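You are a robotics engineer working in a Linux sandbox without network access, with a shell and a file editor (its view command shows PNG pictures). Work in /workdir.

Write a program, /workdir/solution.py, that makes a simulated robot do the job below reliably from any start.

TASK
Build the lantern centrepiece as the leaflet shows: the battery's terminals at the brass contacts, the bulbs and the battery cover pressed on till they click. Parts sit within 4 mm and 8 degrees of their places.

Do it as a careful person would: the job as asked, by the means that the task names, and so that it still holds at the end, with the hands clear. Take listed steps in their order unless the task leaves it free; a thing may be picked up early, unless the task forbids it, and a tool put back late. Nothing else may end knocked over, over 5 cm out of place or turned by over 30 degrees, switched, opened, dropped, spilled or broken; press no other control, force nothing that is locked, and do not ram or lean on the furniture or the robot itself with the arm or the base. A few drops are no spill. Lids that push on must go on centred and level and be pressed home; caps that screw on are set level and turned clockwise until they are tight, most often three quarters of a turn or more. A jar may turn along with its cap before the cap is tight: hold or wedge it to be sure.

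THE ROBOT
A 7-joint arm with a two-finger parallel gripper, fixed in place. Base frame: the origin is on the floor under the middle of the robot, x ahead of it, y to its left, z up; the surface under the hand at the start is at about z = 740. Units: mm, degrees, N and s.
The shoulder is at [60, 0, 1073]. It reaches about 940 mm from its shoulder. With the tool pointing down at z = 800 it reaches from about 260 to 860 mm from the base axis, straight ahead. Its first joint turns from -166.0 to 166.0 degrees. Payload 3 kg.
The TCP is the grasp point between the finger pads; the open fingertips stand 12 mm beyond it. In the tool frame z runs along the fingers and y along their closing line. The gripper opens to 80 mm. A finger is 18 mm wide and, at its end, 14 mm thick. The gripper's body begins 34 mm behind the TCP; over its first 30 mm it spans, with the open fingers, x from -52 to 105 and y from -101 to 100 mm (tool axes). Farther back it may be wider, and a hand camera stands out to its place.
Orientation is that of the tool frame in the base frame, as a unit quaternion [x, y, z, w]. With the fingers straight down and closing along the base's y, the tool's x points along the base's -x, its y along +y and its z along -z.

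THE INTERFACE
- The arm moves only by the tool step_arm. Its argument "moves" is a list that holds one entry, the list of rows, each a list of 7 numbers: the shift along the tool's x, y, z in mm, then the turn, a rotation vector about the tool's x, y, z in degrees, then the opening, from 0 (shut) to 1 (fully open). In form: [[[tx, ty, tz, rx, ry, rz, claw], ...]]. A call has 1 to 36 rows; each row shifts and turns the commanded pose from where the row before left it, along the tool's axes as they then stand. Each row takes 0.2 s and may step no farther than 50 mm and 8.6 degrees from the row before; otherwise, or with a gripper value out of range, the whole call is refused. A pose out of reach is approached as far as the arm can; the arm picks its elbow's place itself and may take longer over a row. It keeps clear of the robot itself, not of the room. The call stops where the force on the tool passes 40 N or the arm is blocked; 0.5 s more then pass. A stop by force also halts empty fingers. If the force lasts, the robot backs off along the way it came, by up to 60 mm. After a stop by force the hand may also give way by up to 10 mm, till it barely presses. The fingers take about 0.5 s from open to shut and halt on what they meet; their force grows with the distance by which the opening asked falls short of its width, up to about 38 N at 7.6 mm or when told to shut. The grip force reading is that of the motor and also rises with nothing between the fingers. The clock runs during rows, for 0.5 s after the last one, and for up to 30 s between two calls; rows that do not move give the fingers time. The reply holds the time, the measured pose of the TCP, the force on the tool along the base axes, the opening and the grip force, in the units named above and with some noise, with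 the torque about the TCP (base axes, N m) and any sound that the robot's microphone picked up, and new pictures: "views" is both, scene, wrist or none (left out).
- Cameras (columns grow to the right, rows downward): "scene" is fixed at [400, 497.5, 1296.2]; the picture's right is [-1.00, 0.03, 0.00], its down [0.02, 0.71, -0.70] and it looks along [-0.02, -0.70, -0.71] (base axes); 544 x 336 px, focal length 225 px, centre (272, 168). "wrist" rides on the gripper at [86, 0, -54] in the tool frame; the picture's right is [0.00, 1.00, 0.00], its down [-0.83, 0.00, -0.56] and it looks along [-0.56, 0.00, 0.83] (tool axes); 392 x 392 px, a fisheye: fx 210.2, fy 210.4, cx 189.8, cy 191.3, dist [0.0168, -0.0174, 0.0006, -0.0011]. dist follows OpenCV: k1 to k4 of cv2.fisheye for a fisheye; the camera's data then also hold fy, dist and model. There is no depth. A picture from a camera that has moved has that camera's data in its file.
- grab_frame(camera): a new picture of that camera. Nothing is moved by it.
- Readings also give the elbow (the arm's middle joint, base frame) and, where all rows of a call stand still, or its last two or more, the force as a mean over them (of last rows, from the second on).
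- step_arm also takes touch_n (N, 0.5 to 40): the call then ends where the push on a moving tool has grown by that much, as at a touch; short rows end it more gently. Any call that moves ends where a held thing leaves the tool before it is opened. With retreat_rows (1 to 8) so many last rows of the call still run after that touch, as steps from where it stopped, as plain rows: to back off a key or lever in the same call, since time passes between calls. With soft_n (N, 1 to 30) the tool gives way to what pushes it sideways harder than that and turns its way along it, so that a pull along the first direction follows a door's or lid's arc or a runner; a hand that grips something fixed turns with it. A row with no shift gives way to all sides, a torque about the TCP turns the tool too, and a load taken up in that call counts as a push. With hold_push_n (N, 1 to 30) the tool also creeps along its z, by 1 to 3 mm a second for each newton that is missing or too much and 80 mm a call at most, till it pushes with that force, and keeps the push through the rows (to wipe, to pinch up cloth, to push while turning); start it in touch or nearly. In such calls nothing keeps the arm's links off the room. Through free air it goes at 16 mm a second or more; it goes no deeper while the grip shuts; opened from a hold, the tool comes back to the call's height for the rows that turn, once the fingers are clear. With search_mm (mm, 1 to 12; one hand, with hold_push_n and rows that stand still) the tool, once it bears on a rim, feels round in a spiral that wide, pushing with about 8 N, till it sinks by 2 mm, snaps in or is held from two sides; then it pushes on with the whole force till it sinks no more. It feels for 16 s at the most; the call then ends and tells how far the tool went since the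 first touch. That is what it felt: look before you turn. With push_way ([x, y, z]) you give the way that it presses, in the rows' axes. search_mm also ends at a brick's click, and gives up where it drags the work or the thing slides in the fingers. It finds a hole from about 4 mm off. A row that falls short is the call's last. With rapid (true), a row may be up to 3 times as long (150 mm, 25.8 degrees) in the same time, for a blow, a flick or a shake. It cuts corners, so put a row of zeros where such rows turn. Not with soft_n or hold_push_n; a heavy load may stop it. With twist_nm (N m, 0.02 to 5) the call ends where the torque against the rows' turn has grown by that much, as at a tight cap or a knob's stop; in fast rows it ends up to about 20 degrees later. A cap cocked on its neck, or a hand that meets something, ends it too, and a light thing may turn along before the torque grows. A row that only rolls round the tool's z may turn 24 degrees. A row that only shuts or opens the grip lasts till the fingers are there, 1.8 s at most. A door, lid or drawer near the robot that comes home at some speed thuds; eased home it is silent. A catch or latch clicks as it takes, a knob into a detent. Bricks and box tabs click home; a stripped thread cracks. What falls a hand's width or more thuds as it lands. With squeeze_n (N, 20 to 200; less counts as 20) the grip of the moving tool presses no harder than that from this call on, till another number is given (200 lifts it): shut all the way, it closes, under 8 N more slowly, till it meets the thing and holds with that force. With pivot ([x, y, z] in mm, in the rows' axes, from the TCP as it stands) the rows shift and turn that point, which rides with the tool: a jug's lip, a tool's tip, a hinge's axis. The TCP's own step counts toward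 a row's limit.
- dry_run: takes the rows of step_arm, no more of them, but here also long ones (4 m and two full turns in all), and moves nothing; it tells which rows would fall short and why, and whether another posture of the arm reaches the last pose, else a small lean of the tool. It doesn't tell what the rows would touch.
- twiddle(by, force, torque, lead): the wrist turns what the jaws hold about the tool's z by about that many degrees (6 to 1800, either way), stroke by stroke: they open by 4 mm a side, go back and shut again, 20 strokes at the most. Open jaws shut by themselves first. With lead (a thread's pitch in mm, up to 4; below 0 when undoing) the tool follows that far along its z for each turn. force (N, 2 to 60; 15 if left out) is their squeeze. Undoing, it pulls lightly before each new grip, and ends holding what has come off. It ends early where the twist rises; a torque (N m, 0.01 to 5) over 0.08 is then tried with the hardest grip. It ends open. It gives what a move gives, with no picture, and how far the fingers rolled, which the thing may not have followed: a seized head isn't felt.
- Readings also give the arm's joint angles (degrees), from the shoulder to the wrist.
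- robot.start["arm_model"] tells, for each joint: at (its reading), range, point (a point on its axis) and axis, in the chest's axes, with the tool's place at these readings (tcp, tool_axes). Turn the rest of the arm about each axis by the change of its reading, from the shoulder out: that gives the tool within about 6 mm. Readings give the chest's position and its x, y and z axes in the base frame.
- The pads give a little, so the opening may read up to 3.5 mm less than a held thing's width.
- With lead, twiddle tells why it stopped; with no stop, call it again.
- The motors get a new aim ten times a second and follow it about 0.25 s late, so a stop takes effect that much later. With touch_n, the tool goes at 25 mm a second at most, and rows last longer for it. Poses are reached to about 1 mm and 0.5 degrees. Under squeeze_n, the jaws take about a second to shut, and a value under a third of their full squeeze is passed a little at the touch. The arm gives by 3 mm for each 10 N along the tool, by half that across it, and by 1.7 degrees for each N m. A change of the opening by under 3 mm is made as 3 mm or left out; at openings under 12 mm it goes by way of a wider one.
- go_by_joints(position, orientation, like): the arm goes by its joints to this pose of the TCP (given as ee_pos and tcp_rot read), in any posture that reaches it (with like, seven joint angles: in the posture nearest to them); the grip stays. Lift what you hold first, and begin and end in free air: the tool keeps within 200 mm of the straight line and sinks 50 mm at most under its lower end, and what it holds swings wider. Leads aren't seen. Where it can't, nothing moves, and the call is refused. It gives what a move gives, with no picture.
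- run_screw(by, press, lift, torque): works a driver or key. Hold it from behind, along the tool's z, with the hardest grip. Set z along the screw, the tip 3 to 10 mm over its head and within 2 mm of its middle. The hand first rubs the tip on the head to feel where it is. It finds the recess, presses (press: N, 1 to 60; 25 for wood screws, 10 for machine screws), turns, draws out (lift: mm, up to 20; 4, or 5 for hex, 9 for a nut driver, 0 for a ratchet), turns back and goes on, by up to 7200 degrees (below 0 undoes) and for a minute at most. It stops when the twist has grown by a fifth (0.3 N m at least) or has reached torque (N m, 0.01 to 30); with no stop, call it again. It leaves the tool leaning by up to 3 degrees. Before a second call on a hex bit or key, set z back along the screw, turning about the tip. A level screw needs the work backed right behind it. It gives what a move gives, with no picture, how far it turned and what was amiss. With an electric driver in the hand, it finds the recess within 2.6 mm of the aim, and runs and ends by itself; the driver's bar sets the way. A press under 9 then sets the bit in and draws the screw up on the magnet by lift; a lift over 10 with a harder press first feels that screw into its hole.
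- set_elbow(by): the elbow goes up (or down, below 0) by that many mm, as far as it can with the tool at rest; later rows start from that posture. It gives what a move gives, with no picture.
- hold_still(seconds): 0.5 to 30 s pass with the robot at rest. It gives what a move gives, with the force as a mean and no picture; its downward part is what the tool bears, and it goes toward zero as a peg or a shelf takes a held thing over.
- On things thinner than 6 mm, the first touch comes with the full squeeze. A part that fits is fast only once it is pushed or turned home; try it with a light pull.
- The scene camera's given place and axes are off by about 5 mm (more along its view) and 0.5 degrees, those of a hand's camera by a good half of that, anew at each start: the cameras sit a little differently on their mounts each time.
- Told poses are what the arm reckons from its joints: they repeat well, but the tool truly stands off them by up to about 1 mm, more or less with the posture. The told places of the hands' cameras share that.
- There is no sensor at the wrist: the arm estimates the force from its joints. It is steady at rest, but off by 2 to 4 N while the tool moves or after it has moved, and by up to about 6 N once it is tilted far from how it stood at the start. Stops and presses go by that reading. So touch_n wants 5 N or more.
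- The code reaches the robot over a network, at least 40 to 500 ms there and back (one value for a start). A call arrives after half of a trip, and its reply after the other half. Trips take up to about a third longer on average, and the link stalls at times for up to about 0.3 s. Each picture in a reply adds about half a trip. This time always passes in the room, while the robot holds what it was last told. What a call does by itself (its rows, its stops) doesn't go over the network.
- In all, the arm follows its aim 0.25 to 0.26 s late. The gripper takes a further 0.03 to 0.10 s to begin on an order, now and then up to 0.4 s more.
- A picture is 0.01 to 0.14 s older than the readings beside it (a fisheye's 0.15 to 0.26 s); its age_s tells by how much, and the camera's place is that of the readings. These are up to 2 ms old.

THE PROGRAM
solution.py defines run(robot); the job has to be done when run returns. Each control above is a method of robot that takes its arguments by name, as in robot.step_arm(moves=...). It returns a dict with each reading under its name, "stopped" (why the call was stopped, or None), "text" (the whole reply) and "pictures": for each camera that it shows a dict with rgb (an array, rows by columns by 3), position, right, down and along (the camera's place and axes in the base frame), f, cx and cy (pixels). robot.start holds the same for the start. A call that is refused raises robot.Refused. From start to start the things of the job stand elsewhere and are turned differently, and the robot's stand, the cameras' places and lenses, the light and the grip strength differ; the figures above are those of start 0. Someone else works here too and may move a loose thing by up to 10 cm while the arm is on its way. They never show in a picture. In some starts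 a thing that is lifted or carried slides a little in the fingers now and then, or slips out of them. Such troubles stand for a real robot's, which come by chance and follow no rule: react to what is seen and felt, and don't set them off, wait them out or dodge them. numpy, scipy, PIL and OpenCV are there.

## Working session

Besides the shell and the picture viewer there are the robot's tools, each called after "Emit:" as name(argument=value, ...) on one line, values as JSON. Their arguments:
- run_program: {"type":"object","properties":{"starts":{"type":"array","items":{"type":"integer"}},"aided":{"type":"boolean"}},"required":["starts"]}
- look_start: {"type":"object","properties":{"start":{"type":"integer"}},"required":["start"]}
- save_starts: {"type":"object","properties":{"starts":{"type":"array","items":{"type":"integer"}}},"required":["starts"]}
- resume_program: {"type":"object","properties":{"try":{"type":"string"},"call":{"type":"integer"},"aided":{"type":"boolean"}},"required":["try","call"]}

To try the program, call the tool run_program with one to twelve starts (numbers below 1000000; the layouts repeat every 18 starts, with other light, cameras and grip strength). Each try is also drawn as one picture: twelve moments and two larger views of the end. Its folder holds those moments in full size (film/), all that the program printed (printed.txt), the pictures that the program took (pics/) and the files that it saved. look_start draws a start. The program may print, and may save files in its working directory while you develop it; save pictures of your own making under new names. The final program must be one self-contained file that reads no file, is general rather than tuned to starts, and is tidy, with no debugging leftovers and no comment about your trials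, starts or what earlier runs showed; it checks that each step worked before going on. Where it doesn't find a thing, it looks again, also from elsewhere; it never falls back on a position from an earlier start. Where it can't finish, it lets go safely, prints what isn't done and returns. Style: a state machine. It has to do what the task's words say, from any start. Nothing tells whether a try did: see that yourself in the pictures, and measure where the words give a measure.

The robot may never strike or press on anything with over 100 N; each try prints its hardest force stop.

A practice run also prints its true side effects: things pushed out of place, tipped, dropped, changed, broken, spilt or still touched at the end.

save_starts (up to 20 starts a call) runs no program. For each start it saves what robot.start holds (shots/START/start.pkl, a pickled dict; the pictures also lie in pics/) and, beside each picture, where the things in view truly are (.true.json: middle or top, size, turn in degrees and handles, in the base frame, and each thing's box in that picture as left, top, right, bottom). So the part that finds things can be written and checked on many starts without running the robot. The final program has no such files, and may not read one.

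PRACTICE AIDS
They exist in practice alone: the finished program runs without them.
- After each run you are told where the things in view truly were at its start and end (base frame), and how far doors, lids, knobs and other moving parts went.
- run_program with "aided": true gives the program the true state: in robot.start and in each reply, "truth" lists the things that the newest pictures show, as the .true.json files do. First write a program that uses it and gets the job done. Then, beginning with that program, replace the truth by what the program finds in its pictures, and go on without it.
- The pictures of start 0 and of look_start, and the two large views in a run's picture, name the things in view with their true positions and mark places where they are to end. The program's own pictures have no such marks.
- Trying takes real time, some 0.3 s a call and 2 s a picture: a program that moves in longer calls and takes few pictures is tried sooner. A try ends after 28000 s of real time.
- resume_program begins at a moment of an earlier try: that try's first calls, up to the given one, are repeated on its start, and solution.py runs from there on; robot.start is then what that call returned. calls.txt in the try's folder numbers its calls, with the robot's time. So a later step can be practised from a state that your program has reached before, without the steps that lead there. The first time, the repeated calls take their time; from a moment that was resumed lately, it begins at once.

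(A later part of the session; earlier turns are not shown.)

```bash
cd /workdir && cp v/b_view_before.py src/b_view.py && cat src/a_geom.py src/b_view.py
```

```text
"""Builds the lantern centrepiece: battery, cover, stems, bulbs, lanterns.

The hand camera finds the parts by colour and fits their known shapes to the
edges in its pictures. A state machine then fetches, fits and checks one part
after the other. Poses are 4 x 4 matrices in the base frame (mm, degrees).
"""
from collections import Counter
from dataclasses import dataclass, replace
from enum import Enum, auto
from functools import lru_cache
from itertools import combinations, islice, product

import cv2
import numpy as np
from numpy.linalg import inv, norm
from scipy.spatial import ConvexHull, KDTree
from scipy.spatial.transform import Rotation

# ---------------------------------------------------------------- poses

UP = np.array([0.0, 0.0, 1.0])


def shift(x=0.0, y=0.0, z=0.0):
    pose = np.eye(4)
    pose[:3, 3] = x, y, z
    return pose


def turn(x=0.0, y=0.0, z=0.0):
    pose = np.eye(4)
    pose[:3, :3] = cv2.Rodrigues(np.radians([x, y, z], dtype=float))[0]
    return pose


def nudged(pose, step, pivot=None):
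    """The pose shifted and turned by six numbers, given in its parent's axes."""
    pivot = pose[:3, 3] if pivot is None else pivot
    return shift(*(pivot + step[:3])) @ turn(*step[3:6]) @ shift(*-pivot) @ pose


def difference(start, end):
    """The six numbers that nudge one pose into the other."""
    spin = Rotation.from_matrix(end[:3, :3] @ start[:3, :3].T).as_rotvec(degrees=True)
    return np.r_[end[:3, 3] - start[:3, 3], spin]


def slid(old, new):
    """The new pose at the height of the old one."""
    return shift(z=old[2, 3] - new[2, 3]) @ new


def apply(pose, points):
    return np.asarray(points, float) @ pose[:3, :3].T + pose[:3, 3]


def unit(vectors):
    return vectors / np.maximum(norm(vectors, axis=-1, keepdims=True), 1e-9)


def heading(vector):
    return np.degrees(np.arctan2(vector[1], vector[0]))


def angle(a, b):
    return np.degrees(np.arccos(np.clip(unit(a) @ unit(b), -1, 1)))


def hand(yaw, tilt=0.0):
    """Fingers down and the camera looking toward yaw; a positive tilt raises the camera."""
    return turn(z=yaw) @ turn(y=180 + tilt)


# ---------------------------------------------------------------- shapes

class Piece:
    """A convex solid of one colour, with points strung along its edges."""

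    def __init__(self, colour, corners, spacing=2.0, creases=False):
        self.colour, self.corners = colour, np.array(corners, float)
        self.centre = (self.corners.min(0) + self.corners.max(0)) / 2
        self.radius = norm(self.corners - self.centre, axis=1).max()
        hull = ConvexHull(self.corners)
        self.planes = np.unique(hull.equations.round(5), axis=0)
        edges = []
        for face, others in enumerate(hull.neighbors):
            for k, other in enumerate(others):
                planes = hull.equations[[face, other]]
                bend = planes[0, :3] @ planes[1, :3]
                if other < face or bend > 0.9999:
                    continue
                a, b = self.corners[np.delete(hull.simplices[face], k)]
                count = round(norm(b - a) / spacing + 0.25)
                for along in (np.arange(count) + 0.5) / max(count, 1):
                    edges.append((a + (b - a) * along, unit(b - a), planes, creases and bend < 0.5))
        self.points, self.tangents, self.faces, self.crease = map(np.array, zip(*edges))

    def outline(self, eye):
        """Edge points that show from the eye, their tangents, and which are creases."""
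        front = (self.faces @ np.r_[eye, 1] > 0).sum(1)
        keep = (front == 1) | (front == 2) & self.crease
        points, tangents = self.points[keep], self.tangents[keep]
        sense = np.sign((np.cross(tangents, points - eye) * (points - self.centre)).sum(1))
        return points, tangents * sense[:, None], front[keep] == 2

    def hides(self, eye, points, margin=0.02):
        """Which of the points lie in or behind this piece, as seen from the eye."""
        near = self.planes @ np.r_[eye, 1] - margin
        far = points @ self.planes[:, :3].T + self.planes[:, 3] - margin
        with np.errstate(divide="ignore", invalid="ignore"):
            crossing = near / (near - far)
        enters = np.where(near > 0, crossing, 0).max(1)
        leaves = np.where(far > 0, crossing, 1).min(1)
        return ~((near > 0) & (far > 0)).any(1) & (enters <= leaves)


def box(xs, ys, zs):
    return list(product(xs, ys, zs))


def lathe(*profile, at=(0, 0), sides=28):
    """Corners of a round body with this profile of (radius, height)."""
    turns = np.linspace(0, 2 * np.pi, sides, endpoint=False)
    return [(at[0] + r * np.cos(a), at[1] + r * np.sin(a), z) for r, z in profile for a in turns]


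def rod(radius, bottom, top, **options):
    return lathe((radius, bottom), (radius, top), **options)


TABLE = 740.0
FOOT_TOP = 27.8
SOCKET_FLOOR = 7.8
HOLES = [(x, 30.4) for x in (-140, -70, 0, 70, 140)]
POCKET_Y = -22.5
HEAD_TOP = {"short stem": 50.0, "medium stem": 75.0, "long stem": 100.0}
LANTERNS = ("white lantern", "yellow lantern", "red lantern")
ANGULAR = ("foot", "holder", "battery", "cover")
PIN = 8.0


def foot_shape():
    face = FOOT_TOP + 0.05, FOOT_TOP + 0.1
    holes = [Piece("hole", rod(6, *face, at=hole, sides=20)) for hole in HOLES]
    pocket = [Piece("hole", box((-x, x), (POCKET_Y - y, POCKET_Y + y), face), 4)
              for x, y in ((25.5, 14), (13, 25))]
    return [Piece("wood", box((-169.7, 169.7), (-57.35, 57.35), (0, FOOT_TOP)), 8)] + holes + pocket


def battery_shape():
    return [Piece("navy", box((-23.3, 20.5), (-12.55, 12.55), (0.3, 16)), creases=True),
            Piece("yellow", box((8.5, 20.8), (-12.8, 12.8), (16.05, 16.1)))]


def cover_shape():
    return [Piece("black", box((-29.8, 29.8), (-28.8, 28.8), (3.5, 6.5)), 3),
            Piece("black", box((-15.5, 15.5), (-6.55, 6.55), (6.5, 20.1)), creases=True)]


def stem_shape(top):
    return [Piece("brass", rod(5.75, 0.3, top - 11.6, sides=20)),
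            Piece("brass", rod(13.6, top - 11.6, top - 0.3), creases=True),
            Piece("black", rod(3.8, top - 0.3, top + PIN - 0.5, sides=12))]


def bulb_shape():
    dome = [(6.05, 16.3)] + [(6.05 * np.cos(a), 23 + 5.6 * np.sin(a)) for a in np.radians([0, 25, 50, 72])]
    return [Piece("white", rod(7.85, 0.3, 16.3, sides=24)), Piece("cream", lathe(*dome, sides=16), 1.5),
            Piece("hole", rod(4.1, 0.2, 0.25, sides=16), 1.5)]


def lantern_shape(colour):
    arc = np.radians(np.linspace(-66, 66, 11))
    globe = lathe(*zip(27.2 * np.cos(arc), 23.5 + 23.15 * np.sin(arc) / np.sin(arc[-1])), sides=24)
    return [Piece(colour, globe, 5)] + [Piece("hole", rod(9, z, z + 0.05, sides=20)) for z in (0.25, 46.7)]


SHAPES = {
    "foot": foot_shape(), "battery": battery_shape(), "cover": cover_shape(), "bulb": bulb_shape(),
    **{kind: stem_shape(top) for kind, top in HEAD_TOP.items()},
    **{kind: lantern_shape(kind.split()[0]) for kind in LANTERNS},
    "holder": [Piece("black", box((-120, 120), (-25, 25), (0, 20)), 8)],
    "leaflet": [Piece("paper", box((-210, 210), (0, 190), (0,)) + box((-210, 210), (153, 190), (265,)), 12)],
}

MOUNT = shift(86.2, 0, -53.4) @ turn(y=-34.22) @ turn(z=90)


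@lru_cache(maxsize=None)
def fingertips(gap):
    """The black tips, without the outline of their soft pads."""
    pieces = []
    for side in (-1, 1):
        y = side * (gap / 2 + np.array([0, 3.2, 8.9]))
        pieces += [Piece("black", box((-10, 9.2), y[[0, 2]], (-5.45, 8.4)), 1.2),
                   Piece(None, box((-10.2, 9.3), y[:2] - [0.1 * side, 0], (-5.6, 8.5)), 10)]
    return pieces


@lru_cache(maxsize=None)
def hand_shape(gap):
    """The hand as its own camera sees it."""
    pieces = [Piece("hand", box((-40, 22), (-400, 400), (-90, -33)), 50)]
    for side in (-1, 1):
        y = side * (gap / 2 + np.array([0, 14, 10, 27]))
        pieces += [Piece("hand", box((-9, 9), y[:2], (-6, 9.6)), 10),
                   Piece("hand", box((-9, 9), y[[2, 1]], (-5,)) + box((-9, 9), y[2:], (-24, -34)), 10)]
    return pieces


def extent(shape):
    corners = np.vstack([piece.corners for piece in shape])
    return corners.min(0), corners.max(0)


MIDDLE = {kind: np.mean(extent(shape), axis=0) for kind, shape in SHAPES.items()}


@dataclass(eq=False)
class Thing:
    """Something in the room; a stray one has fallen somewhere, and its pose is known only roughly."""
    kind: str
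    pose: np.ndarray
    stray: bool = False

    @property
    def shape(self):
        return SHAPES[self.kind]

    @property
    def centre(self):
        return apply(self.pose, MIDDLE[self.kind])


def floor_under(points, foot):
    """The height of the foot's top or of the table, whichever is under each point."""
    local = apply(inv(foot.pose), points)[..., :2]
    return foot.pose[2, 3] + FOOT_TOP * (abs(local) < extent(foot.shape)[1][:2] - 3).all(-1)


# ---------------------------------------------------------------- pictures

@dataclass
class Optics:
    """How the hand camera sits on the tool, and its focal length as a share of the told one."""
    mount: np.ndarray
    zoom: float = 1.0


class View:
    """One picture of the hand camera, with the poses of the tool and of what it held."""

    def __init__(self, picture, gap, optics, held=None):
        self.image = np.asarray(picture["rgb"], np.float32)
        self.told_focal = np.array([picture["f"], picture["fy"]])
        self.middle = np.array([picture["cx"], picture["cy"]])
        self.dist = picture["dist"]
        told = shift(*picture["position"])
        axes = np.array([picture["right"], picture["down"], picture["along"]]).T
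        told[:3, :3] = Rotation.from_matrix(axes).as_matrix()
        self.tool = told @ inv(MOUNT)
        self.gap, self.optics = gap, optics
        self.held = held and Thing(held.kind, self.tool @ held.pose)

    @property
    def focal(self):
        return self.optics.zoom * self.told_focal

    @property
    def mount(self):
        return self.optics.mount

    @property
    def camera(self):
        return self.tool @ self.mount

    def pixels(self, points):
        """Where points, given in the camera's frame, fall in the picture."""
        radial = np.maximum(norm(points[..., :2], axis=-1), 1e-9)
        theta = np.arctan2(radial, points[..., 2])
        bent = theta * np.polyval([*self.dist[::-1], 1], np.minimum(theta, 1.3) ** 2)
        return self.middle + self.focal * points[..., :2] * (bent / radial)[..., None]

    def rays(self, pixels):
        """The directions, in the camera's frame, that these pixels look along."""
        flat = (np.asarray(pixels, float) - self.middle) / self.focal
        theta = bent = norm(flat, axis=-1, keepdims=True)
        for _ in range(3):
            theta = bent / np.polyval([*self.dist[::-1], 1], theta ** 2)
        return np.concatenate([unit(flat) * np.sin(theta), np.cos(theta)], axis=-1)

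    def on_level(self, pixels, z):
        """Where the rays of these pixels meet the level z."""
        eye, rays = self.camera[:3, 3], self.rays(pixels) @ self.camera[:3, :3].T
        return eye + rays * (z - eye[2]) / np.minimum(rays[..., 2:], -0.02)

    def shows(self, points, hand_hides=True):
        """Which points of the camera's frame are in the picture and clear of the hand."""
        pixels = self.pixels(points)
        shown = ((pixels > 4) & (pixels < np.array(self.image.shape[1::-1]) - 5)).all(1)
        shown &= norm(pixels - self.middle, axis=1) < 1.02 * self.focal[0]
        if hand_hides:
            beyond = apply(self.mount, 1000 * unit(points))
            for piece in hand_shape(round(self.gap)):
                shown &= ~piece.hides(self.mount[:3, 3], beyond, 1.0)
        return shown

    def edge_offsets(self, pixels, normals, contrast, reach):
        """How far along its normal the nearest clear edge lies from each pixel, and its strength."""
        steps = np.arange(-reach - 1.5, reach + 1.51, 0.25)
        sideways = normals[:, ::-1] * [1, -1]
        profile = 0
        for side in (-0.8, 0, 0.8):
            at = ((pixels + side * sideways)[:, None] + normals[:, None] * steps[:, None]).astype(np.float32)
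            profile = profile + cv2.remap(self.image, at[..., 0], at[..., 1], cv2.INTER_CUBIC) / 3
        slope, steps = (profile[:, :-6] - profile[:, 6:]) / 1.5, steps[3:-3]
        strength = np.where(contrast.any(1)[:, None], (slope * contrast[:, None]).sum(2), norm(slope, axis=2) / 1.7)
        before, here, after = strength[:, :-2], strength[:, 1:-1], strength[:, 2:]
        peaks = np.where((here >= before) & (here > after), here, 0)
        best = (peaks * np.exp(-(steps[1:-1] / reach) ** 2)).argmax(1)
        before, here, after, peak = (a[np.arange(len(best)), best] for a in (before, here, after, peaks))
        fine = 0.5 * (before - after) / np.minimum(before - 2 * here + after, -1e-6)
        return steps[best + 1] + 0.25 * np.clip(fine, -1, 1), peak


# Weights of red, green and blue by which a colour stands out; other colours take any edge.
CONTRAST = {"wood": (0.8, 0, -0.8), "hole": (-0.5, -0.4, -0.1), "black": (-0.33, -0.33, -0.33),
            "red": (0.7, -0.4, -0.3), "yellow": (0.4, 0.4, -0.8), "paper": (0.5, 0.3, 0.2)}
# Pixels; far more than one edge point's scatter, since neighbours err alike.
EDGE_NOISE = 1.8
# Pixels within which the rounds of a fit look for edges, from a good guess and from a poor one.
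NEAR_REACHES, FAR_REACHES = (4, 2.5, 1.5), (12, 8, 5, 3, 2, 1.5)


class Sighting:
    """A shape in one view; placing(x) is its pose in the camera's frame for the unknowns x."""

    def __init__(self, view, shape, placing, others=(), hand_hides=True):
        self.view, self.shape, self.placing = view, shape, placing
        self.others, self.hand_hides = others, hand_hides

    def pixels(self, x, points):
        return self.view.pixels(apply(self.placing(x), points))

    def measure(self, x, reach):
        pose = self.placing(x)
        eye = inv(pose)[:3, 3]
        found = []
        for piece in (piece for piece in self.shape if piece.colour):
            points, tangents, crease = piece.outline(eye)
            keep = np.ones(len(points), bool)
            for other in self.shape:
                if other is not piece:
                    keep &= ~other.hides(eye, points)
            contrast = np.outer(~crease, CONTRAST.get(piece.colour, (0, 0, 0)))
            found.append(np.hstack([points, tangents, contrast])[keep])
        found = np.vstack(found)
        seen = apply(pose, found[:, :3])
        keep = self.view.shows(seen, self.hand_hides)
        keep &= ~hidden(self.view.camera[:3, 3], apply(self.view.camera, seen), self.others)
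        self.points, tangents, contrast = np.hsplit(found[keep], 3)
        self.found = self.normals = np.zeros((0, 2))
        self.strength = np.zeros(0)
        if keep.any():
            pixels = self.pixels(x, self.points)
            along = unit(self.pixels(x, self.points + 0.1 * tangents) - pixels)
            self.normals = along[:, ::-1] * [1, -1]
            offsets, self.strength = self.view.edge_offsets(pixels, self.normals, contrast, reach)
            self.found = pixels + self.normals * offsets[:, None]
        self.clear = self.strength > 2.0

    def errors(self, x):
        return ((self.pixels(x, self.points) - self.found) * self.normals).sum(1)[self.clear]


class ZoomedSighting(Sighting):
    """A sighting whose last unknown is the error of the focal length, in per cent."""

    def pixels(self, x, points):
        return self.view.middle + (1 + x[-1] / 100) * (super().pixels(x, points) - self.view.middle)


def support(sightings, x):
    """The share of the shapes' visible edges that the pictures show in their places."""
    agreement = 0.0
    for sighting in sightings:
        sighting.measure(x, 3)
        agreement += np.exp(-sighting.errors(x) ** 2) @ np.minimum(sighting.strength[sighting.clear] / 6, 1)
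    return agreement / max(sum(len(sighting.points) for sighting in sightings), 20)


def hidden(eye, points, things, margin=1.5):
    """Which points are covered by any of the things, as seen from the eye; the foot's holes are open."""
    covered = np.zeros(len(points), bool)
    for thing in things:
        back = inv(thing.pose)
        local_eye, local = apply(back, eye), apply(back, points)
        rays = unit(local - local_eye)
        behind = np.zeros(len(points), bool)
        for piece in thing.shape:
            close = norm(np.cross(rays, piece.centre - local_eye), axis=1) < piece.radius + margin
            if close.any() and piece.colour != "hole":
                behind[close] |= piece.hides(local_eye, local[close], margin)
            elif close.any() and thing.kind == "foot":
                behind[close] &= ~piece.hides(local_eye, local[close], 0)
        covered |= behind
    return covered


def fit(sightings, spread, reaches):
    """The unknowns that lay the shapes on the pictures' edges; `spread` is how far they may be from zero."""
    spread = np.maximum(spread, 1e-4)
    x = np.zeros(len(spread))

    def errors(at):
        return np.concatenate([[]] + [sighting.errors(at) for sighting in sightings])

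    for reach in reaches:
        for sighting in sightings:
            sighting.measure(x, reach)
        error = errors(x)
        slopes = np.stack([errors(x + step) - error for step in 0.01 * np.eye(len(x))], 1) / 0.01
        step = np.zeros(len(x))
        for scale in reach * np.array([0.8, 0.5, 0.3, 0.25, 0.25]):
            weighted = slopes.T / (1 + ((error + slopes @ step) / scale) ** 2) / EDGE_NOISE ** 2
            step = -np.linalg.solve(weighted @ slopes + np.diag(spread ** -2), weighted @ error + x / spread ** 2)
        x = x + step
    return x


def locate(thing, views, spread, others=(), reaches=NEAR_REACHES, pivot=None, riders=()):
    """The thing's pose refined in these views, and its support in each. Riders move along with it."""
    pivot = thing.centre if pivot is None else pivot
    group = [thing, *riders]

    def sighting(view, member):
        back = inv(view.camera)
        covers = [other for other in {*others, *group, view.held} if other and other is not member]
        return Sighting(view, member.shape, lambda x: back @ nudged(member.pose, x, pivot), covers)

    rows = [[sighting(view, member) for member in group] for view in views]
    x = fit(sum(rows, []), spread, reaches)
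    return nudged(thing.pose, x, pivot), np.array([support(row, x) for row in rows])


def edges_in_sight(thing, view, others):
    sighting = Sighting(view, thing.shape, lambda x: inv(view.camera) @ thing.pose, others)
    sighting.measure(None, 1)
    return len(sighting.points)


def dark_opening(pose, view):
    """How much of a lantern's nearer opening is darker than the paper around it; middling if it does not show."""
    elevation = unit(inv(pose)[:3, 3] - MIDDLE[LANTERNS[0]])[2]
    rings = [apply(pose, lathe((radius, 47 * (elevation > 0)))) for radius in (6, 11.5)]
    shown = view.shows(rings[0]) & view.shows(rings[1])
    if abs(elevation) < 0.4 or shown.sum() < 8:
        return 0.3
    bore, paper = (view.image[..., 0].T[tuple(view.pixels(ring[shown]).round().astype(int).T)] for ring in rings)
    return np.clip(3 * (1 - bore / (paper + 1)), 0, 1).mean()


def locate_in_hand(held, view, spread=(0.7, 0.3, 0.8, 0.3, 0.5, 0.3), reaches=(3, 2, 1.5)):
    """Like locate, for one view of a thing whose pose is given in the tool's frame."""
    back = inv(view.mount)
    sightings = [Sighting(view, held.shape, lambda x: back @ nudged(held.pose, x, np.zeros(3)))]
    x = fit(sightings, spread, reaches)
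    pose, share = nudged(held.pose, x, np.zeros(3)), support(sightings, x)
    return pose, (share + dark_opening(back @ pose, view)) / 2 if held.kind in LANTERNS else share


def sagged_in_hand(held, view, share):
    """A lower pose between the pads, or a stem's leaning one, with clearly more support than `share`; or None."""
    downhill = unit(view.tool[2, :3] * [-1, 0, -1])
    drops = range(2, 23 if held.kind in LANTERNS else 15, 2) if angle(downhill, -view.mount[:3, 3]) > 25 else ()
    lower = [Thing(held.kind, shift(*by * downhill) @ held.pose) for by in drops]
    found = [locate_in_hand(guess, view) for guess in lower]
    if held.kind in HEAD_TOP and share < 0.55:
        found += [locate_in_hand(guess, view, (2, 0.5, 2, 4, 6, 4), FAR_REACHES) for guess in [held, *lower]]
    pose, better = max(found, key=lambda entry: entry[1], default=(None, 0))
    return pose if better > max(share + 0.12, 0.45) else None


def calibrate(foot, views):
    """The camera's mount and zoom and the foot's pose, from the fingertips and the foot seen from all sides."""
    def of_foot(view):
        return ZoomedSighting(view, foot.shape, lambda x: inv(view.tool @ nudged(MOUNT, x)) @ nudged(foot.pose, x[6:]))

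    feet = [of_foot(view) for view in views]
    tips = [ZoomedSighting(view, fingertips(round(view.gap)), lambda x: inv(nudged(MOUNT, x)), hand_hides=False)
            for view in views]
    x = fit(feet + tips, (8, 8, 8, 0.8, 0.8, 0.8, 12, 12, 5, 0, 0, 8, 2), (12, 8, 5, 3, 2, 1.5, 1.5))
    return nudged(MOUNT, x), 1 + x[-1] / 100, nudged(foot.pose, x[6:]), support(feet, x)
```

```bash
cd /workdir && cat src/c_find.py src/d_arm.py
```

```text
# ---------------------------------------------------------------- finding things

TRUSTED = 0.31
# The kinds that a patch of these colours may be.
FAMILIES = [
    (("red",), ("red lantern",)),
    (("yellow",), ("yellow lantern",)),
    (("brass",), tuple(HEAD_TOP)),
    (("navy", "yellow"), ("battery",)),
    (("white",), ("white lantern",)),
    (("white", "cream"), ("bulb",)),
    (("black",), ("cover", "holder")),
    (("wood",), ("foot",)),
]


def grounded(kind, pose):
    """The pose shifted so that the thing's middle is over the origin and its lowest point on z = 0."""
    lowest_z = min(apply(pose, piece.corners)[:, 2].min() for piece in SHAPES[kind])
    return shift(*-apply(pose, MIDDLE[kind])[:2], -lowest_z) @ pose


@lru_cache(maxsize=None)
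def resting_poses(kind):
    """The ways in which a kind may rest with its middle over the origin, upright first: (pose, does its turn show)."""
    if kind in HEAD_TOP:
        tipped = [turn(y=90 - np.degrees(np.arctan(8 / (HEAD_TOP[kind] - 12))))]
    elif kind in LANTERNS:
        tipped = [turn(y=45), turn(y=90)]
    else:
        tipped = {"bulb": [turn(y=93)], "cover": [turn(x=180), turn(x=149)],
                  "battery": [turn(x=180), turn(x=90), turn(x=-90), turn(y=-90), turn(y=90)]}.get(kind, [])
    return [(shift(*-MIDDLE[kind][:2]), kind in ANGULAR)] + [(grounded(kind, pose), True) for pose in tipped]


@lru_cache(maxsize=None)
def any_poses(kind):
    """Poses of a kind around the origin that come near every way in which it may be turned."""
    poses = []
    for lean in range(0, 91 if kind in LANTERNS else 181, 30):
        rolls = range(0, 180 if kind == "cover" else 360, 30) if kind in ANGULAR and lean % 180 else [0]
        yaws = range(0, 360, 30) if kind in ANGULAR or lean % 180 else [0]
        poses += [turn(z=yaw) @ turn(y=lean) @ turn(z=roll) for yaw, roll in product(yaws, rolls)]
    return [pose @ shift(*-skin(kind).mean(0)) for pose in poses]


def table_colour(views):
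    """The colour of the bare table: the commonest grey among the lighter pixels that look down."""
    samples = []
    for view in views:
        grid = np.array(list(product(range(60, 330, 6), range(40, 230, 6))))
        samples.append(view.image[grid[:, 1], grid[:, 0]])
    samples = np.vstack(samples)
    grey = samples[np.ptp(samples, axis=1) < 0.22 * samples.mean(1)]
    light = grey[grey.mean(1) > 0.65 * np.percentile(grey.mean(1), 85)]
    return np.median(light, axis=0)


def filled(mask):
    outlines, _ = cv2.findContours(mask.astype(np.uint8), cv2.RETR_EXTERNAL, cv2.CHAIN_APPROX_SIMPLE)
    return cv2.drawContours(np.zeros(mask.shape, np.uint8), outlines, -1, 1, cv2.FILLED) > 0


def grown(mask, pixels):
    return cv2.dilate(mask.astype(np.uint8), np.ones((2 * pixels + 1,) * 2, np.uint8)) > 0


class Overview:
    """A picture from well above the table, sorted into colours."""

    def __init__(self, view, white, table, foot=None):
        self.view, self.table = view, table
        self.back, self.eye = inv(view.camera), view.camera[:3, 3]
        self.size = view.image.shape[:2]
        pixels = np.mgrid[:self.size[0], :self.size[1]][::-1].transpose(1, 2, 0)
        rays = view.rays(pixels[::2, ::2])
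        shown = view.shows(1000 * rays.reshape(-1, 3)).reshape(rays.shape[:2])
        shown &= rays @ view.camera[2, :3] < -0.45
        self.shown = ~grown(cv2.resize((~shown).astype(np.uint8), self.size[::-1]), 2)
        if view.held:
            self.shown &= ~grown(self.paint(view.held), 6)
        self.colours = self.sort_colours(cv2.GaussianBlur(view.image, (0, 0), 0.7) / white)
        if foot:
            self.colours["brass"] &= ~(self.colours["wood"] & grown(self.paint(foot), 2))

    def sort_colours(self, image):
        r, g, b = (image + 0.05).transpose(2, 0, 1)
        warm, red, light = (r - b) / (r + b), (r - g) / (r + g), image.mean(2)
        plain = self.shown & (abs(warm) < 0.035)
        dither = np.where(np.indices(self.size).sum(0) % 2, 255, 0)
        levels = np.where(plain, np.clip(150 * light, 1, 254), dither).astype(np.uint8)

        def against_table(span):
            window = 2 * int(span * self.view.focal[0] / (self.eye[2] - self.table) / 2) + 1
            return 150 * light / np.clip(cv2.medianBlur(levels, min(window, 151)), 40, 200)

        near, wide = against_table(55), against_table(130)
        clipped = self.view.image[..., 0] > 248
        return {
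            "red": (red > 0.28) & (warm > 0.3),
            "wood": (warm > 0.1) & ((red > 0.3 * warm) | clipped) & (red < 0.33),
            "yellow": (warm > 0.2) & (red < 0.3 * warm + 0.01) & (wide > 0.45),
            "brass": ((warm > 0.16) | clipped & (warm > 0.04)) & (red < 0.4 * warm + 0.02),
            "cream": (warm > 0.045) & (warm < 0.22) & (near > 0.85) & (wide > 0.7),
            "white": (abs(warm) < 0.1) & (wide > 0.8) & ((near > 1.1) | (wide > 1.2) | (warm > 0.025) & (near > 0.9)),
            "navy": filled(~grown(~grown((warm < -0.035) & (wide < 0.95), 2), 2)),
            "black": (wide < 0.62) & (warm > -0.08) & (warm < 0.17),
            "hole": wide < 0.8,
            "light": light > 0.75,
            "table": plain & (light > 0.45) & (near > 0.8) & (near < 1.15),
            "paper": (light > 1.17) | (warm > 0.03) & (light > 0.85),
        }

    def paint(self, thing):
        """For each pixel, the number (from 1) of the thing's piece that it would show."""
        canvas = np.zeros(self.size, np.uint8)
        pose = self.back @ thing.pose
        eye = inv(pose)[:3, 3]
        for number, piece in enumerate(thing.shape, 1):
            if number > 1 and thing.shape[0].hides(eye, piece.centre[None])[0]:
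                continue
            points = apply(pose, piece.points if piece.radius > 60 else piece.corners)
            points = points[points[:, 2] > 0]
            if len(points):
                outline = cv2.convexHull((8 * self.view.pixels(points)).round().astype(np.int32))
                cv2.fillConvexPoly(canvas, outline, number, shift=3)
        return canvas

    def shows_table_at(self, spot):
        column, row = self.view.pixels(apply(self.back, [*spot[:2], self.table])).round().astype(int)
        near = np.s_[max(row - 15, 0):max(row + 15, 0), max(column - 15, 0):max(column + 15, 0)]
        return (self.shown[near] & self.colours["light"][near]).sum() > 400

    def open_to_view(self, things):
        covered = np.zeros(self.size, bool)
        for thing in things:
            covered |= self.paint(thing) > 0
        return self.shown & ~grown(covered, 1)

    def sees(self, thing, others=()):
        """Whether nearly all of the thing is in the picture, near enough and not covered."""
        corners = apply(thing.pose, np.vstack([piece.corners[::3 if len(piece.corners) > 8 else 1]
                                               for piece in thing.shape]))
        columns, rows = self.view.pixels(apply(self.back, corners)).round().astype(int).T
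        inside = self.shown[np.clip(rows, 0, self.size[0] - 1), np.clip(columns, 0, self.size[1] - 1)]
        if inside.mean() < 0.85 or norm(thing.centre - self.eye) > 520:
            return False
        return (inside & ~hidden(self.eye, corners + 2 * UP, others, 0)).mean() > 0.8

    def likeness(self, thing, free):
        """How well the colours inside the thing's outline are its own, and those around it are not."""
        canvas = self.paint(thing)
        inside = np.flatnonzero((canvas > 0) & free)
        around = np.flatnonzero(grown(canvas, 3) & ~grown(canvas, 1) & free)
        if not len(inside) or not len(around):
            return 0.0
        own = [self.colours[piece.colour] for piece in thing.shape]
        right = sum(mask.flat[inside[canvas.flat[inside] == number]].sum() for number, mask in enumerate(own, 1))
        return right / len(inside) * (1 - own[0].flat[around].mean())

    def laid_over(self, thing, free, patch):
        """The thing shifted on the table till its middle in the picture is that of the patch."""
        for _ in range(2):
            where = np.flatnonzero(self.paint(thing))
            where = where[free.flat[where]]
            if len(where):
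                middles = [np.mean(np.unravel_index(p, self.size), axis=1)[::-1] for p in (where, patch)]
                spots = self.view.on_level(middles, thing.centre[2])
                thing.pose = shift(*(spots[1] - spots[0])) @ thing.pose
        return thing

    def explanations(self, patch, kinds, free):
        """Things that would look like this patch of pixels."""
        pixels = np.transpose(np.unravel_index(patch, self.size))[:, ::-1]
        for kind in kinds:
            for pose, turn_shows in resting_poses(kind):
                spot = self.view.on_level(pixels.mean(0), self.table + apply(pose, MIDDLE[kind])[2])
                place = shift(spot[0], spot[1], self.table)
                if not 0.45 < len(patch) / max(np.count_nonzero(self.paint(Thing(kind, place @ pose))), 1) < 1.9:
                    continue
                yaws = [0]
                if turn_shows:
                    outline = self.view.on_level(pixels, spot[2])[:, :2].astype(np.float32)
                    yaws = cv2.minAreaRect(outline)[2] + np.arange(0, 360, 90 if kind in ("foot", "holder") else 30)
                guesses = [self.laid_over(Thing(kind, place @ turn(z=yaw) @ pose), free, patch) for yaw in yaws]
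                rough = [self.likeness(guess, free) for guess in guesses]
                for k in np.argsort(rough)[::-1][:4 if kind == "cover" else 2]:
                    if rough[k] > max(0.25, max(rough) - 0.1):
                        yield guesses[k]

    def leaflet_guesses(self):
        """Leaflets that stand on a long straight border of a big pale patch, facing the robot."""
        mask = ~grown(~grown(self.colours["paper"] & self.shown, 2), 4)
        outlines, _ = cv2.findContours(grown(mask, 2).astype(np.uint8), cv2.RETR_EXTERNAL, cv2.CHAIN_APPROX_NONE)
        for outline in outlines:
            if cv2.contourArea(outline) > 2500:
                spots = self.view.on_level(outline[:, 0], self.table)[:, :2].astype(np.float32)
                corners = cv2.approxPolyDP(cv2.convexHull(spots, clockwise=True), 8, True)[:, 0]
                for left, right in zip(np.roll(corners, -1, axis=0), corners):
                    yaw = heading(right - left)
                    if 130 < norm(right - left) < 460 and angle(turn(z=yaw)[:2, 1], left + right) < 55:
                        for end, side in ((left, 1), (right, -1)):
                            yield Thing("leaflet", shift(*end, self.table) @ turn(z=yaw) @ shift(x=210 * side))

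    def patches(self, colours, free):
        """The connected patches of these colours, as masks."""
        mask = np.any([self.colours[colour] for colour in colours], axis=0) & free
        mask = filled(~grown(~grown(mask, 1), 1)) & free
        _, labels, stats, _ = cv2.connectedComponentsWithStats(mask.astype(np.uint8))
        return [labels == label for label in 1 + np.flatnonzero(stats[1:, cv2.CC_STAT_AREA] > 25)]

    def guesses(self, known, wanted):
        """Things of the wanted kinds, resting on the table, that may explain what the known ones leave over."""
        free = self.open_to_view(known)
        for colours, kinds in FAMILIES:
            for patch in self.patches(colours, free):
                rim = grown(patch, 5) & ~grown(patch, 2) & free
                if rim.any() and self.colours["table"][rim].mean() > 0.4:
                    yield from self.explanations(np.flatnonzero(patch), [k for k in kinds if k in wanted], free)

    def stray_rays(self, kind, known):
        """Directions from the eye to unexplained patches, even on the foot, of the kind's colour and about its size."""
        colours = next(colours for colours, kinds in FAMILIES if kind in kinds)
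        free = self.open_to_view([thing for thing in known if thing.kind not in ("foot", "battery")])
        for patch in self.patches(colours, free):
            spot = self.view.on_level(np.argwhere(patch).mean(0)[::-1], self.table + 20)
            if 0.25 < patch.sum() / max(np.count_nonzero(self.paint(Thing(kind, shift(*spot - MIDDLE[kind])))), 1) < 3:
                yield unit(spot - self.eye)


def alike(a, b, within=3):
    """Whether two guesses are the same thing in the same pose."""
    if a.kind != b.kind or norm(a.centre - b.centre) > within:
        return False
    along, up = (a.pose[:3, axis] @ b.pose[:3, axis] for axis in (0, 2))
    if a.kind in ANGULAR:
        return min(up, abs(along) if a.kind in ("holder", "cover") else along) > 0.94
    return (abs(up) if a.kind in LANTERNS else up) > 0.94


def gap_to(thing, points):
    """About how far the nearest of the points stays from the thing; below zero inside it."""
    local = apply(inv(thing.pose), points)
    return min((local @ piece.planes[:, :3].T + piece.planes[:, 3]).max(1).min() for piece in thing.shape)


def overlap(a, b):
    """Whether two things would stand inside each other."""
    return any(gap_to(other, apply(one.pose, [piece.centre for piece in one.shape])) < 3
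               for one, other in ((a, b), (b, a)))


def borne_out(thing, overviews, others, spread, reaches=NEAR_REACHES):
    """The thing's pose refined in these pictures, and how well the best three bear it out."""
    pose, shares = locate(thing, [overview.view for overview in overviews], spread, others, reaches)
    scores = shares * [overview.likeness(Thing(thing.kind, pose), overview.shown) for overview in overviews]
    return pose, np.sort(scores)[-3:].prod() ** (1 / min(len(scores), 3))


def clearest(thing, overviews, others):
    """The two to four near pictures that show the thing best, or none."""
    overviews = [overview for overview in overviews if overview.sees(thing, others)]
    overviews = sorted(overviews, key=lambda overview: norm(overview.eye - thing.centre))[:6]
    looks = np.array([overview.likeness(thing, overview.shown) for overview in overviews])
    order = np.argsort(-looks)[:4]
    return [overviews[k] for k in order] if len(order) > 1 and np.median(looks[order]) > 0.12 else []


def trust(thing, overviews, others):
    """Refines the thing's place in the pictures that show it, and tells how well they bear it out."""
    overviews = clearest(thing, overviews, others)
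    if not overviews:
        return 0.0
    pose, score = borne_out(thing, overviews, others, (12, 12, 8 if thing.kind == "foot" else 1, 0, 0, 30))
    thing.pose = slid(thing.pose, pose)
    return score


def find_lean(lantern, overviews, others):
    """Tries every lean for a lantern that is tipped or fits poorly, since its outline is much the same in all."""
    overviews = clearest(lantern, overviews, others)
    if not overviews:
        return
    _, score = borne_out(lantern, overviews, others, (1, 1, 1, 0, 0, 1))
    upright = lantern.pose[2, 2] > 0.98
    if upright and score > 0.55:
        return
    poses = [lantern.pose] + [shift(*lantern.centre) @ pose for pose in any_poses(lantern.kind)]
    found = [borne_out(Thing(lantern.kind, pose), overviews, others, (3, 3, 1.5, 20, 20, 20)) for pose in poses]
    pose, better = max(found, key=lambda entry: entry[1])
    if better > score + 0.1 * upright:
        place = shift(*apply(pose, MIDDLE[lantern.kind])[:2], overviews[0].table)
        attitude = np.eye(4) if abs(pose[2, 2]) > 0.95 else pose @ turn(x=180 * (pose[2, 2] < 0))
        lantern.pose = place @ grounded(lantern.kind, attitude)


def find_things(overviews, known, wanted):
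    """As many of the wanted things (a count for each kind) as the pictures show, the surest first."""
    found, wanted = [], Counter(wanted)
    for _ in range(2):
        guesses = []
        for overview in overviews:
            for guess in overview.guesses(known + found, +wanted):
                if not any(alike(guess, other) for other in guesses):
                    guesses.append(guess)
        scores = [trust(guess, overviews, known + found) for guess in guesses]
        for k in np.argsort(scores)[::-1]:
            guess = guesses[k]
            if scores[k] > TRUSTED and wanted[guess.kind] > 0 and not any(overlap(guess, t) for t in known + found):
                found.append(guess)
                wanted[guess.kind] -= 1
        if not +wanted:
            break
    return found


def stray_spots(kind, overviews, known):
    """Places where the rays to unexplained patches of this kind meet, the best attested first."""
    rays = [(overview.eye, ray) for overview in overviews for ray in overview.stray_rays(kind, known)]
    spots = np.zeros((0, 3))
    for (eye, ray), (other_eye, other_ray) in combinations(rays, 2):
        along = np.linalg.lstsq(np.c_[ray, -other_ray], other_eye - eye, rcond=None)[0]
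        ends = eye + along[0] * ray, other_eye + along[1] * other_ray
        if angle(ray, other_ray) > 12 and norm(ends[0] - ends[1]) < 8 and -5 < ends[0][2] - overviews[0].table < 150:
            spots = np.vstack([spots, np.mean(ends, axis=0)])
    while len(spots):
        apart = norm(spots[:, None] - spots, axis=2)
        thickest = apart[(apart < 12).sum(1).argmax()]
        yield spots[thickest < 12].mean(0)
        spots = spots[thickest > 30]


def find_stray(kind, spot, overviews, known, foot):
    """A thing of this kind that lies near the spot at any height and lean, or None."""
    def merit(entry):
        """Poses that neither float nor sink in are preferred."""
        points = apply(entry[0], skin(kind))
        return entry[1] * (1 if -4 < (points[:, 2] - floor_under(points, foot)).min() < 6 else 0.6)

    if len(overviews) < 2:
        return None
    spot = next((better for better in stray_spots(kind, overviews, known) if norm(better - spot) < 25), spot)
    guesses = [Thing(kind, shift(*spot) @ pose) for pose in any_poses(kind)]
    guesses.sort(key=lambda guess: -sum(overview.likeness(guess, overview.shown) for overview in overviews))
    for count in (30, 6):
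        found = [borne_out(guess, overviews, known, (8, 8, 8, 25, 25, 25), reaches)
                 for guess, reaches in product(guesses[:count], (NEAR_REACHES, FAR_REACHES))]
        found.sort(key=merit, reverse=True)
        guesses = [Thing(kind, pose, stray=True) for pose, _ in found]
    return guesses[0] if found[0][1] > 0.8 * TRUSTED else None


def find_leaflet(overviews):
    """The leaflet whose sheet is pale, with bare table around it, in all the pictures; or None."""
    def score(leaflet):
        inside = around = 0
        for overview in overviews:
            sheet = overview.paint(leaflet) > 0
            pale = overview.colours["paper"]
            inside += (2 * pale[sheet & overview.shown] - 1.0).sum()
            around += pale[grown(sheet, 10) & ~grown(sheet, 2) & overview.shown].sum()
        return inside - 2 * around

    guesses = [guess for overview in overviews for guess in overview.leaflet_guesses()]
    leaflet = max(guesses, key=score, default=None)
    if leaflet is None or score(leaflet) < 2000:
        return None
    views = [overview.view for overview in overviews if overview.paint(leaflet).any()]
    leaflet.pose, _ = locate(leaflet, views, (35, 35, 1, 0, 0, 10), reaches=(10, 6, 4, 2))
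    return leaflet


# ---------------------------------------------------------------- the arm

class Trouble(Exception):
    """A move did not go as planned."""


class Kinematics:
    """The arm's joints and the tool's pose, for many poses at once."""

    def __init__(self, start):
        model = start["arm_model"]
        chest = shift(*start["chest position"])
        chest[:3, :3] = np.transpose(start["chest axes"])
        self.rest = np.array(model["at"])
        self.low, self.high = np.transpose(model["range"])
        self.points = apply(chest, model["point"])
        self.axes = unit(np.array(model["axis"]) @ chest[:3, :3].T)
        tool = shift(*model["tcp"])
        tool[:3, :3] = Rotation.from_matrix(np.transpose(model["tool_axes"])).as_matrix()
        self.tool = chest @ tool
        self.shoulder = self.points[0]

    def forward(self, joints):
        """The tool's poses, and a point on each joint's axis and that axis."""
        chain, points, axes = np.tile(np.eye(4), (len(joints), 1, 1)), [], []
        for point, axis, change in zip(self.points, self.axes, np.radians(joints - self.rest).T):
            points.append(chain[:, :3, :3] @ point + chain[:, :3, 3])
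            axes.append(chain[:, :3, :3] @ axis)
            cross = np.cross(np.eye(3), axis)
            change = change[:, None, None]
            chain[:, :3, :3] = chain[:, :3, :3] @ (
                np.eye(3) + np.sin(change) * cross + (1 - np.cos(change)) * (cross @ cross))
            chain[:, :3, 3] = points[-1] - chain[:, :3, :3] @ point
        return chain @ self.tool, np.stack(points, 1), np.stack(axes, 1)

    def inverse(self, tools, like=None):
        """Joints for these poses with the elbow up, and which of the poses they reach with room to spare."""
        if like is None:
            bearing = heading((tools[:, :3, 3] - self.shoulder).T)
            joints = np.tile([0, 25, 0, 115, 0, 40, 0.0], (len(tools), 1))
            joints[:, 0] = bearing
            joints[:, 6] = (bearing + 90 - heading(tools[:, :3, 1].T) + 225) % 360 - 225
        else:
            joints = np.broadcast_to(like, (len(tools), 7)).astype(float)
        for round_ in range(40):
            reached, points, axes = self.forward(joints)
            spin = Rotation.from_matrix(tools[:, :3, :3] @ reached[:, :3, :3].transpose(0, 2, 1)).as_rotvec()
            error = np.hstack([(tools - reached)[:, :3, 3] / 300, spin])[..., None]
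            slopes = np.dstack([np.cross(axes, reached[:, None, :3, 3] - points) / 300, axes])
            ease = 0.5 * (np.maximum(self.low + 20 - joints, 0) - np.maximum(joints - self.high + 20, 0))
            ease[:, 2] -= 0.15 * joints[:, 2]
            ease = np.radians(ease)[..., None] * (round_ < 30)
            across = slopes.transpose(0, 2, 1)
            step = (ease + slopes @ np.linalg.solve(across @ slopes + 1e-3 * np.eye(6), error - across @ ease))[..., 0]
            step *= 0.3 / np.maximum(abs(step).max(1, keepdims=True), 0.3)
            joints = np.clip(joints + np.degrees(step), self.low + 6, self.high - 6)
        return joints, (norm(error[..., 0], axis=1) < 0.002) & (joints[:, 3] > 33)

    def around_shoulder(self, bearing, radius, z):
        return shift(*self.shoulder[:2], z) @ turn(z=bearing) @ shift(radius)

    def polar(self, point):
        offset = (point[:2] - self.shoulder[:2])
        return heading(offset), norm(offset)


class Arm:
    """The robot's controls in terms of poses."""

    def __init__(self, robot):
        self.robot = robot
        self.opening, self.clicks = 1.0, 0
        self.read(robot.start)

    def read(self, reply):
        self.pose = shift(*reply["ee_pos"])
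        self.pose[:3, :3] = Rotation.from_quat(reply["tcp_rot"]).as_matrix()
        self.joints, self.gap = np.array(reply["joint angles"]), reply["finger_gap"]
        self.force = np.array(reply["wrist_force"])
        self.stopped = reply.get("stopped")
        sounds = [line for line in reply.get("text", "").splitlines() if line.startswith("heard")]
        self.clicks += any("snap" in line or "click" in line for line in sounds)

    def step(self, rows, **options):
        rows = [[float(value) for value in row] + [self.opening] for row in rows]
        for first in range(0, len(rows), 36):
            self.read(self.robot.step_arm(moves=[rows[first:first + 36]], views="none", **options))
            if self.stopped:
                break

    def slide(self, goal, pace=25, **options):
        """Moves the tool straight to the goal, by `pace` mm a row; tells whether nothing stopped it."""
        way = goal[:3, 3] - self.pose[:3, 3]
        spin = difference(np.eye(4), inv(self.pose) @ goal)[3:]
        count = max(1, int(np.ceil(max(norm(way) / pace, norm(spin) / 6))))
        self.step([[*(way @ (self.pose @ turn(*spin * k / count))[:3, :3] / count), *spin / count]
                   for k in range(count)], **options)
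        return not self.stopped

    def sink(self, by):
        """Lowers the commanded pose, however far the tool has given way from it."""
        self.step([[*-by / 2 * self.pose[2, :3], 0, 0, 0]] * 2)

    def swing(self, goal, joints):
        """Goes to the goal by the joints, into this posture; tells whether the robot took the order."""
        try:
            self.read(self.robot.go_by_joints(position=goal[:3, 3].tolist(), like=joints.tolist(),
                                              orientation=Rotation.from_matrix(goal[:3, :3]).as_quat().tolist()))
        except self.robot.Refused:
            return False
        return True

    def jaws(self, gap, **options):
        self.opening = float(np.clip(gap / 80, 0, 1))
        self.step(np.zeros((2, 6)), **options)

    def picture(self):
        self.read(self.robot.hold_still(seconds=0.5))
        return self.robot.grab_frame(camera="wrist")["pictures"]["wrist"]
```

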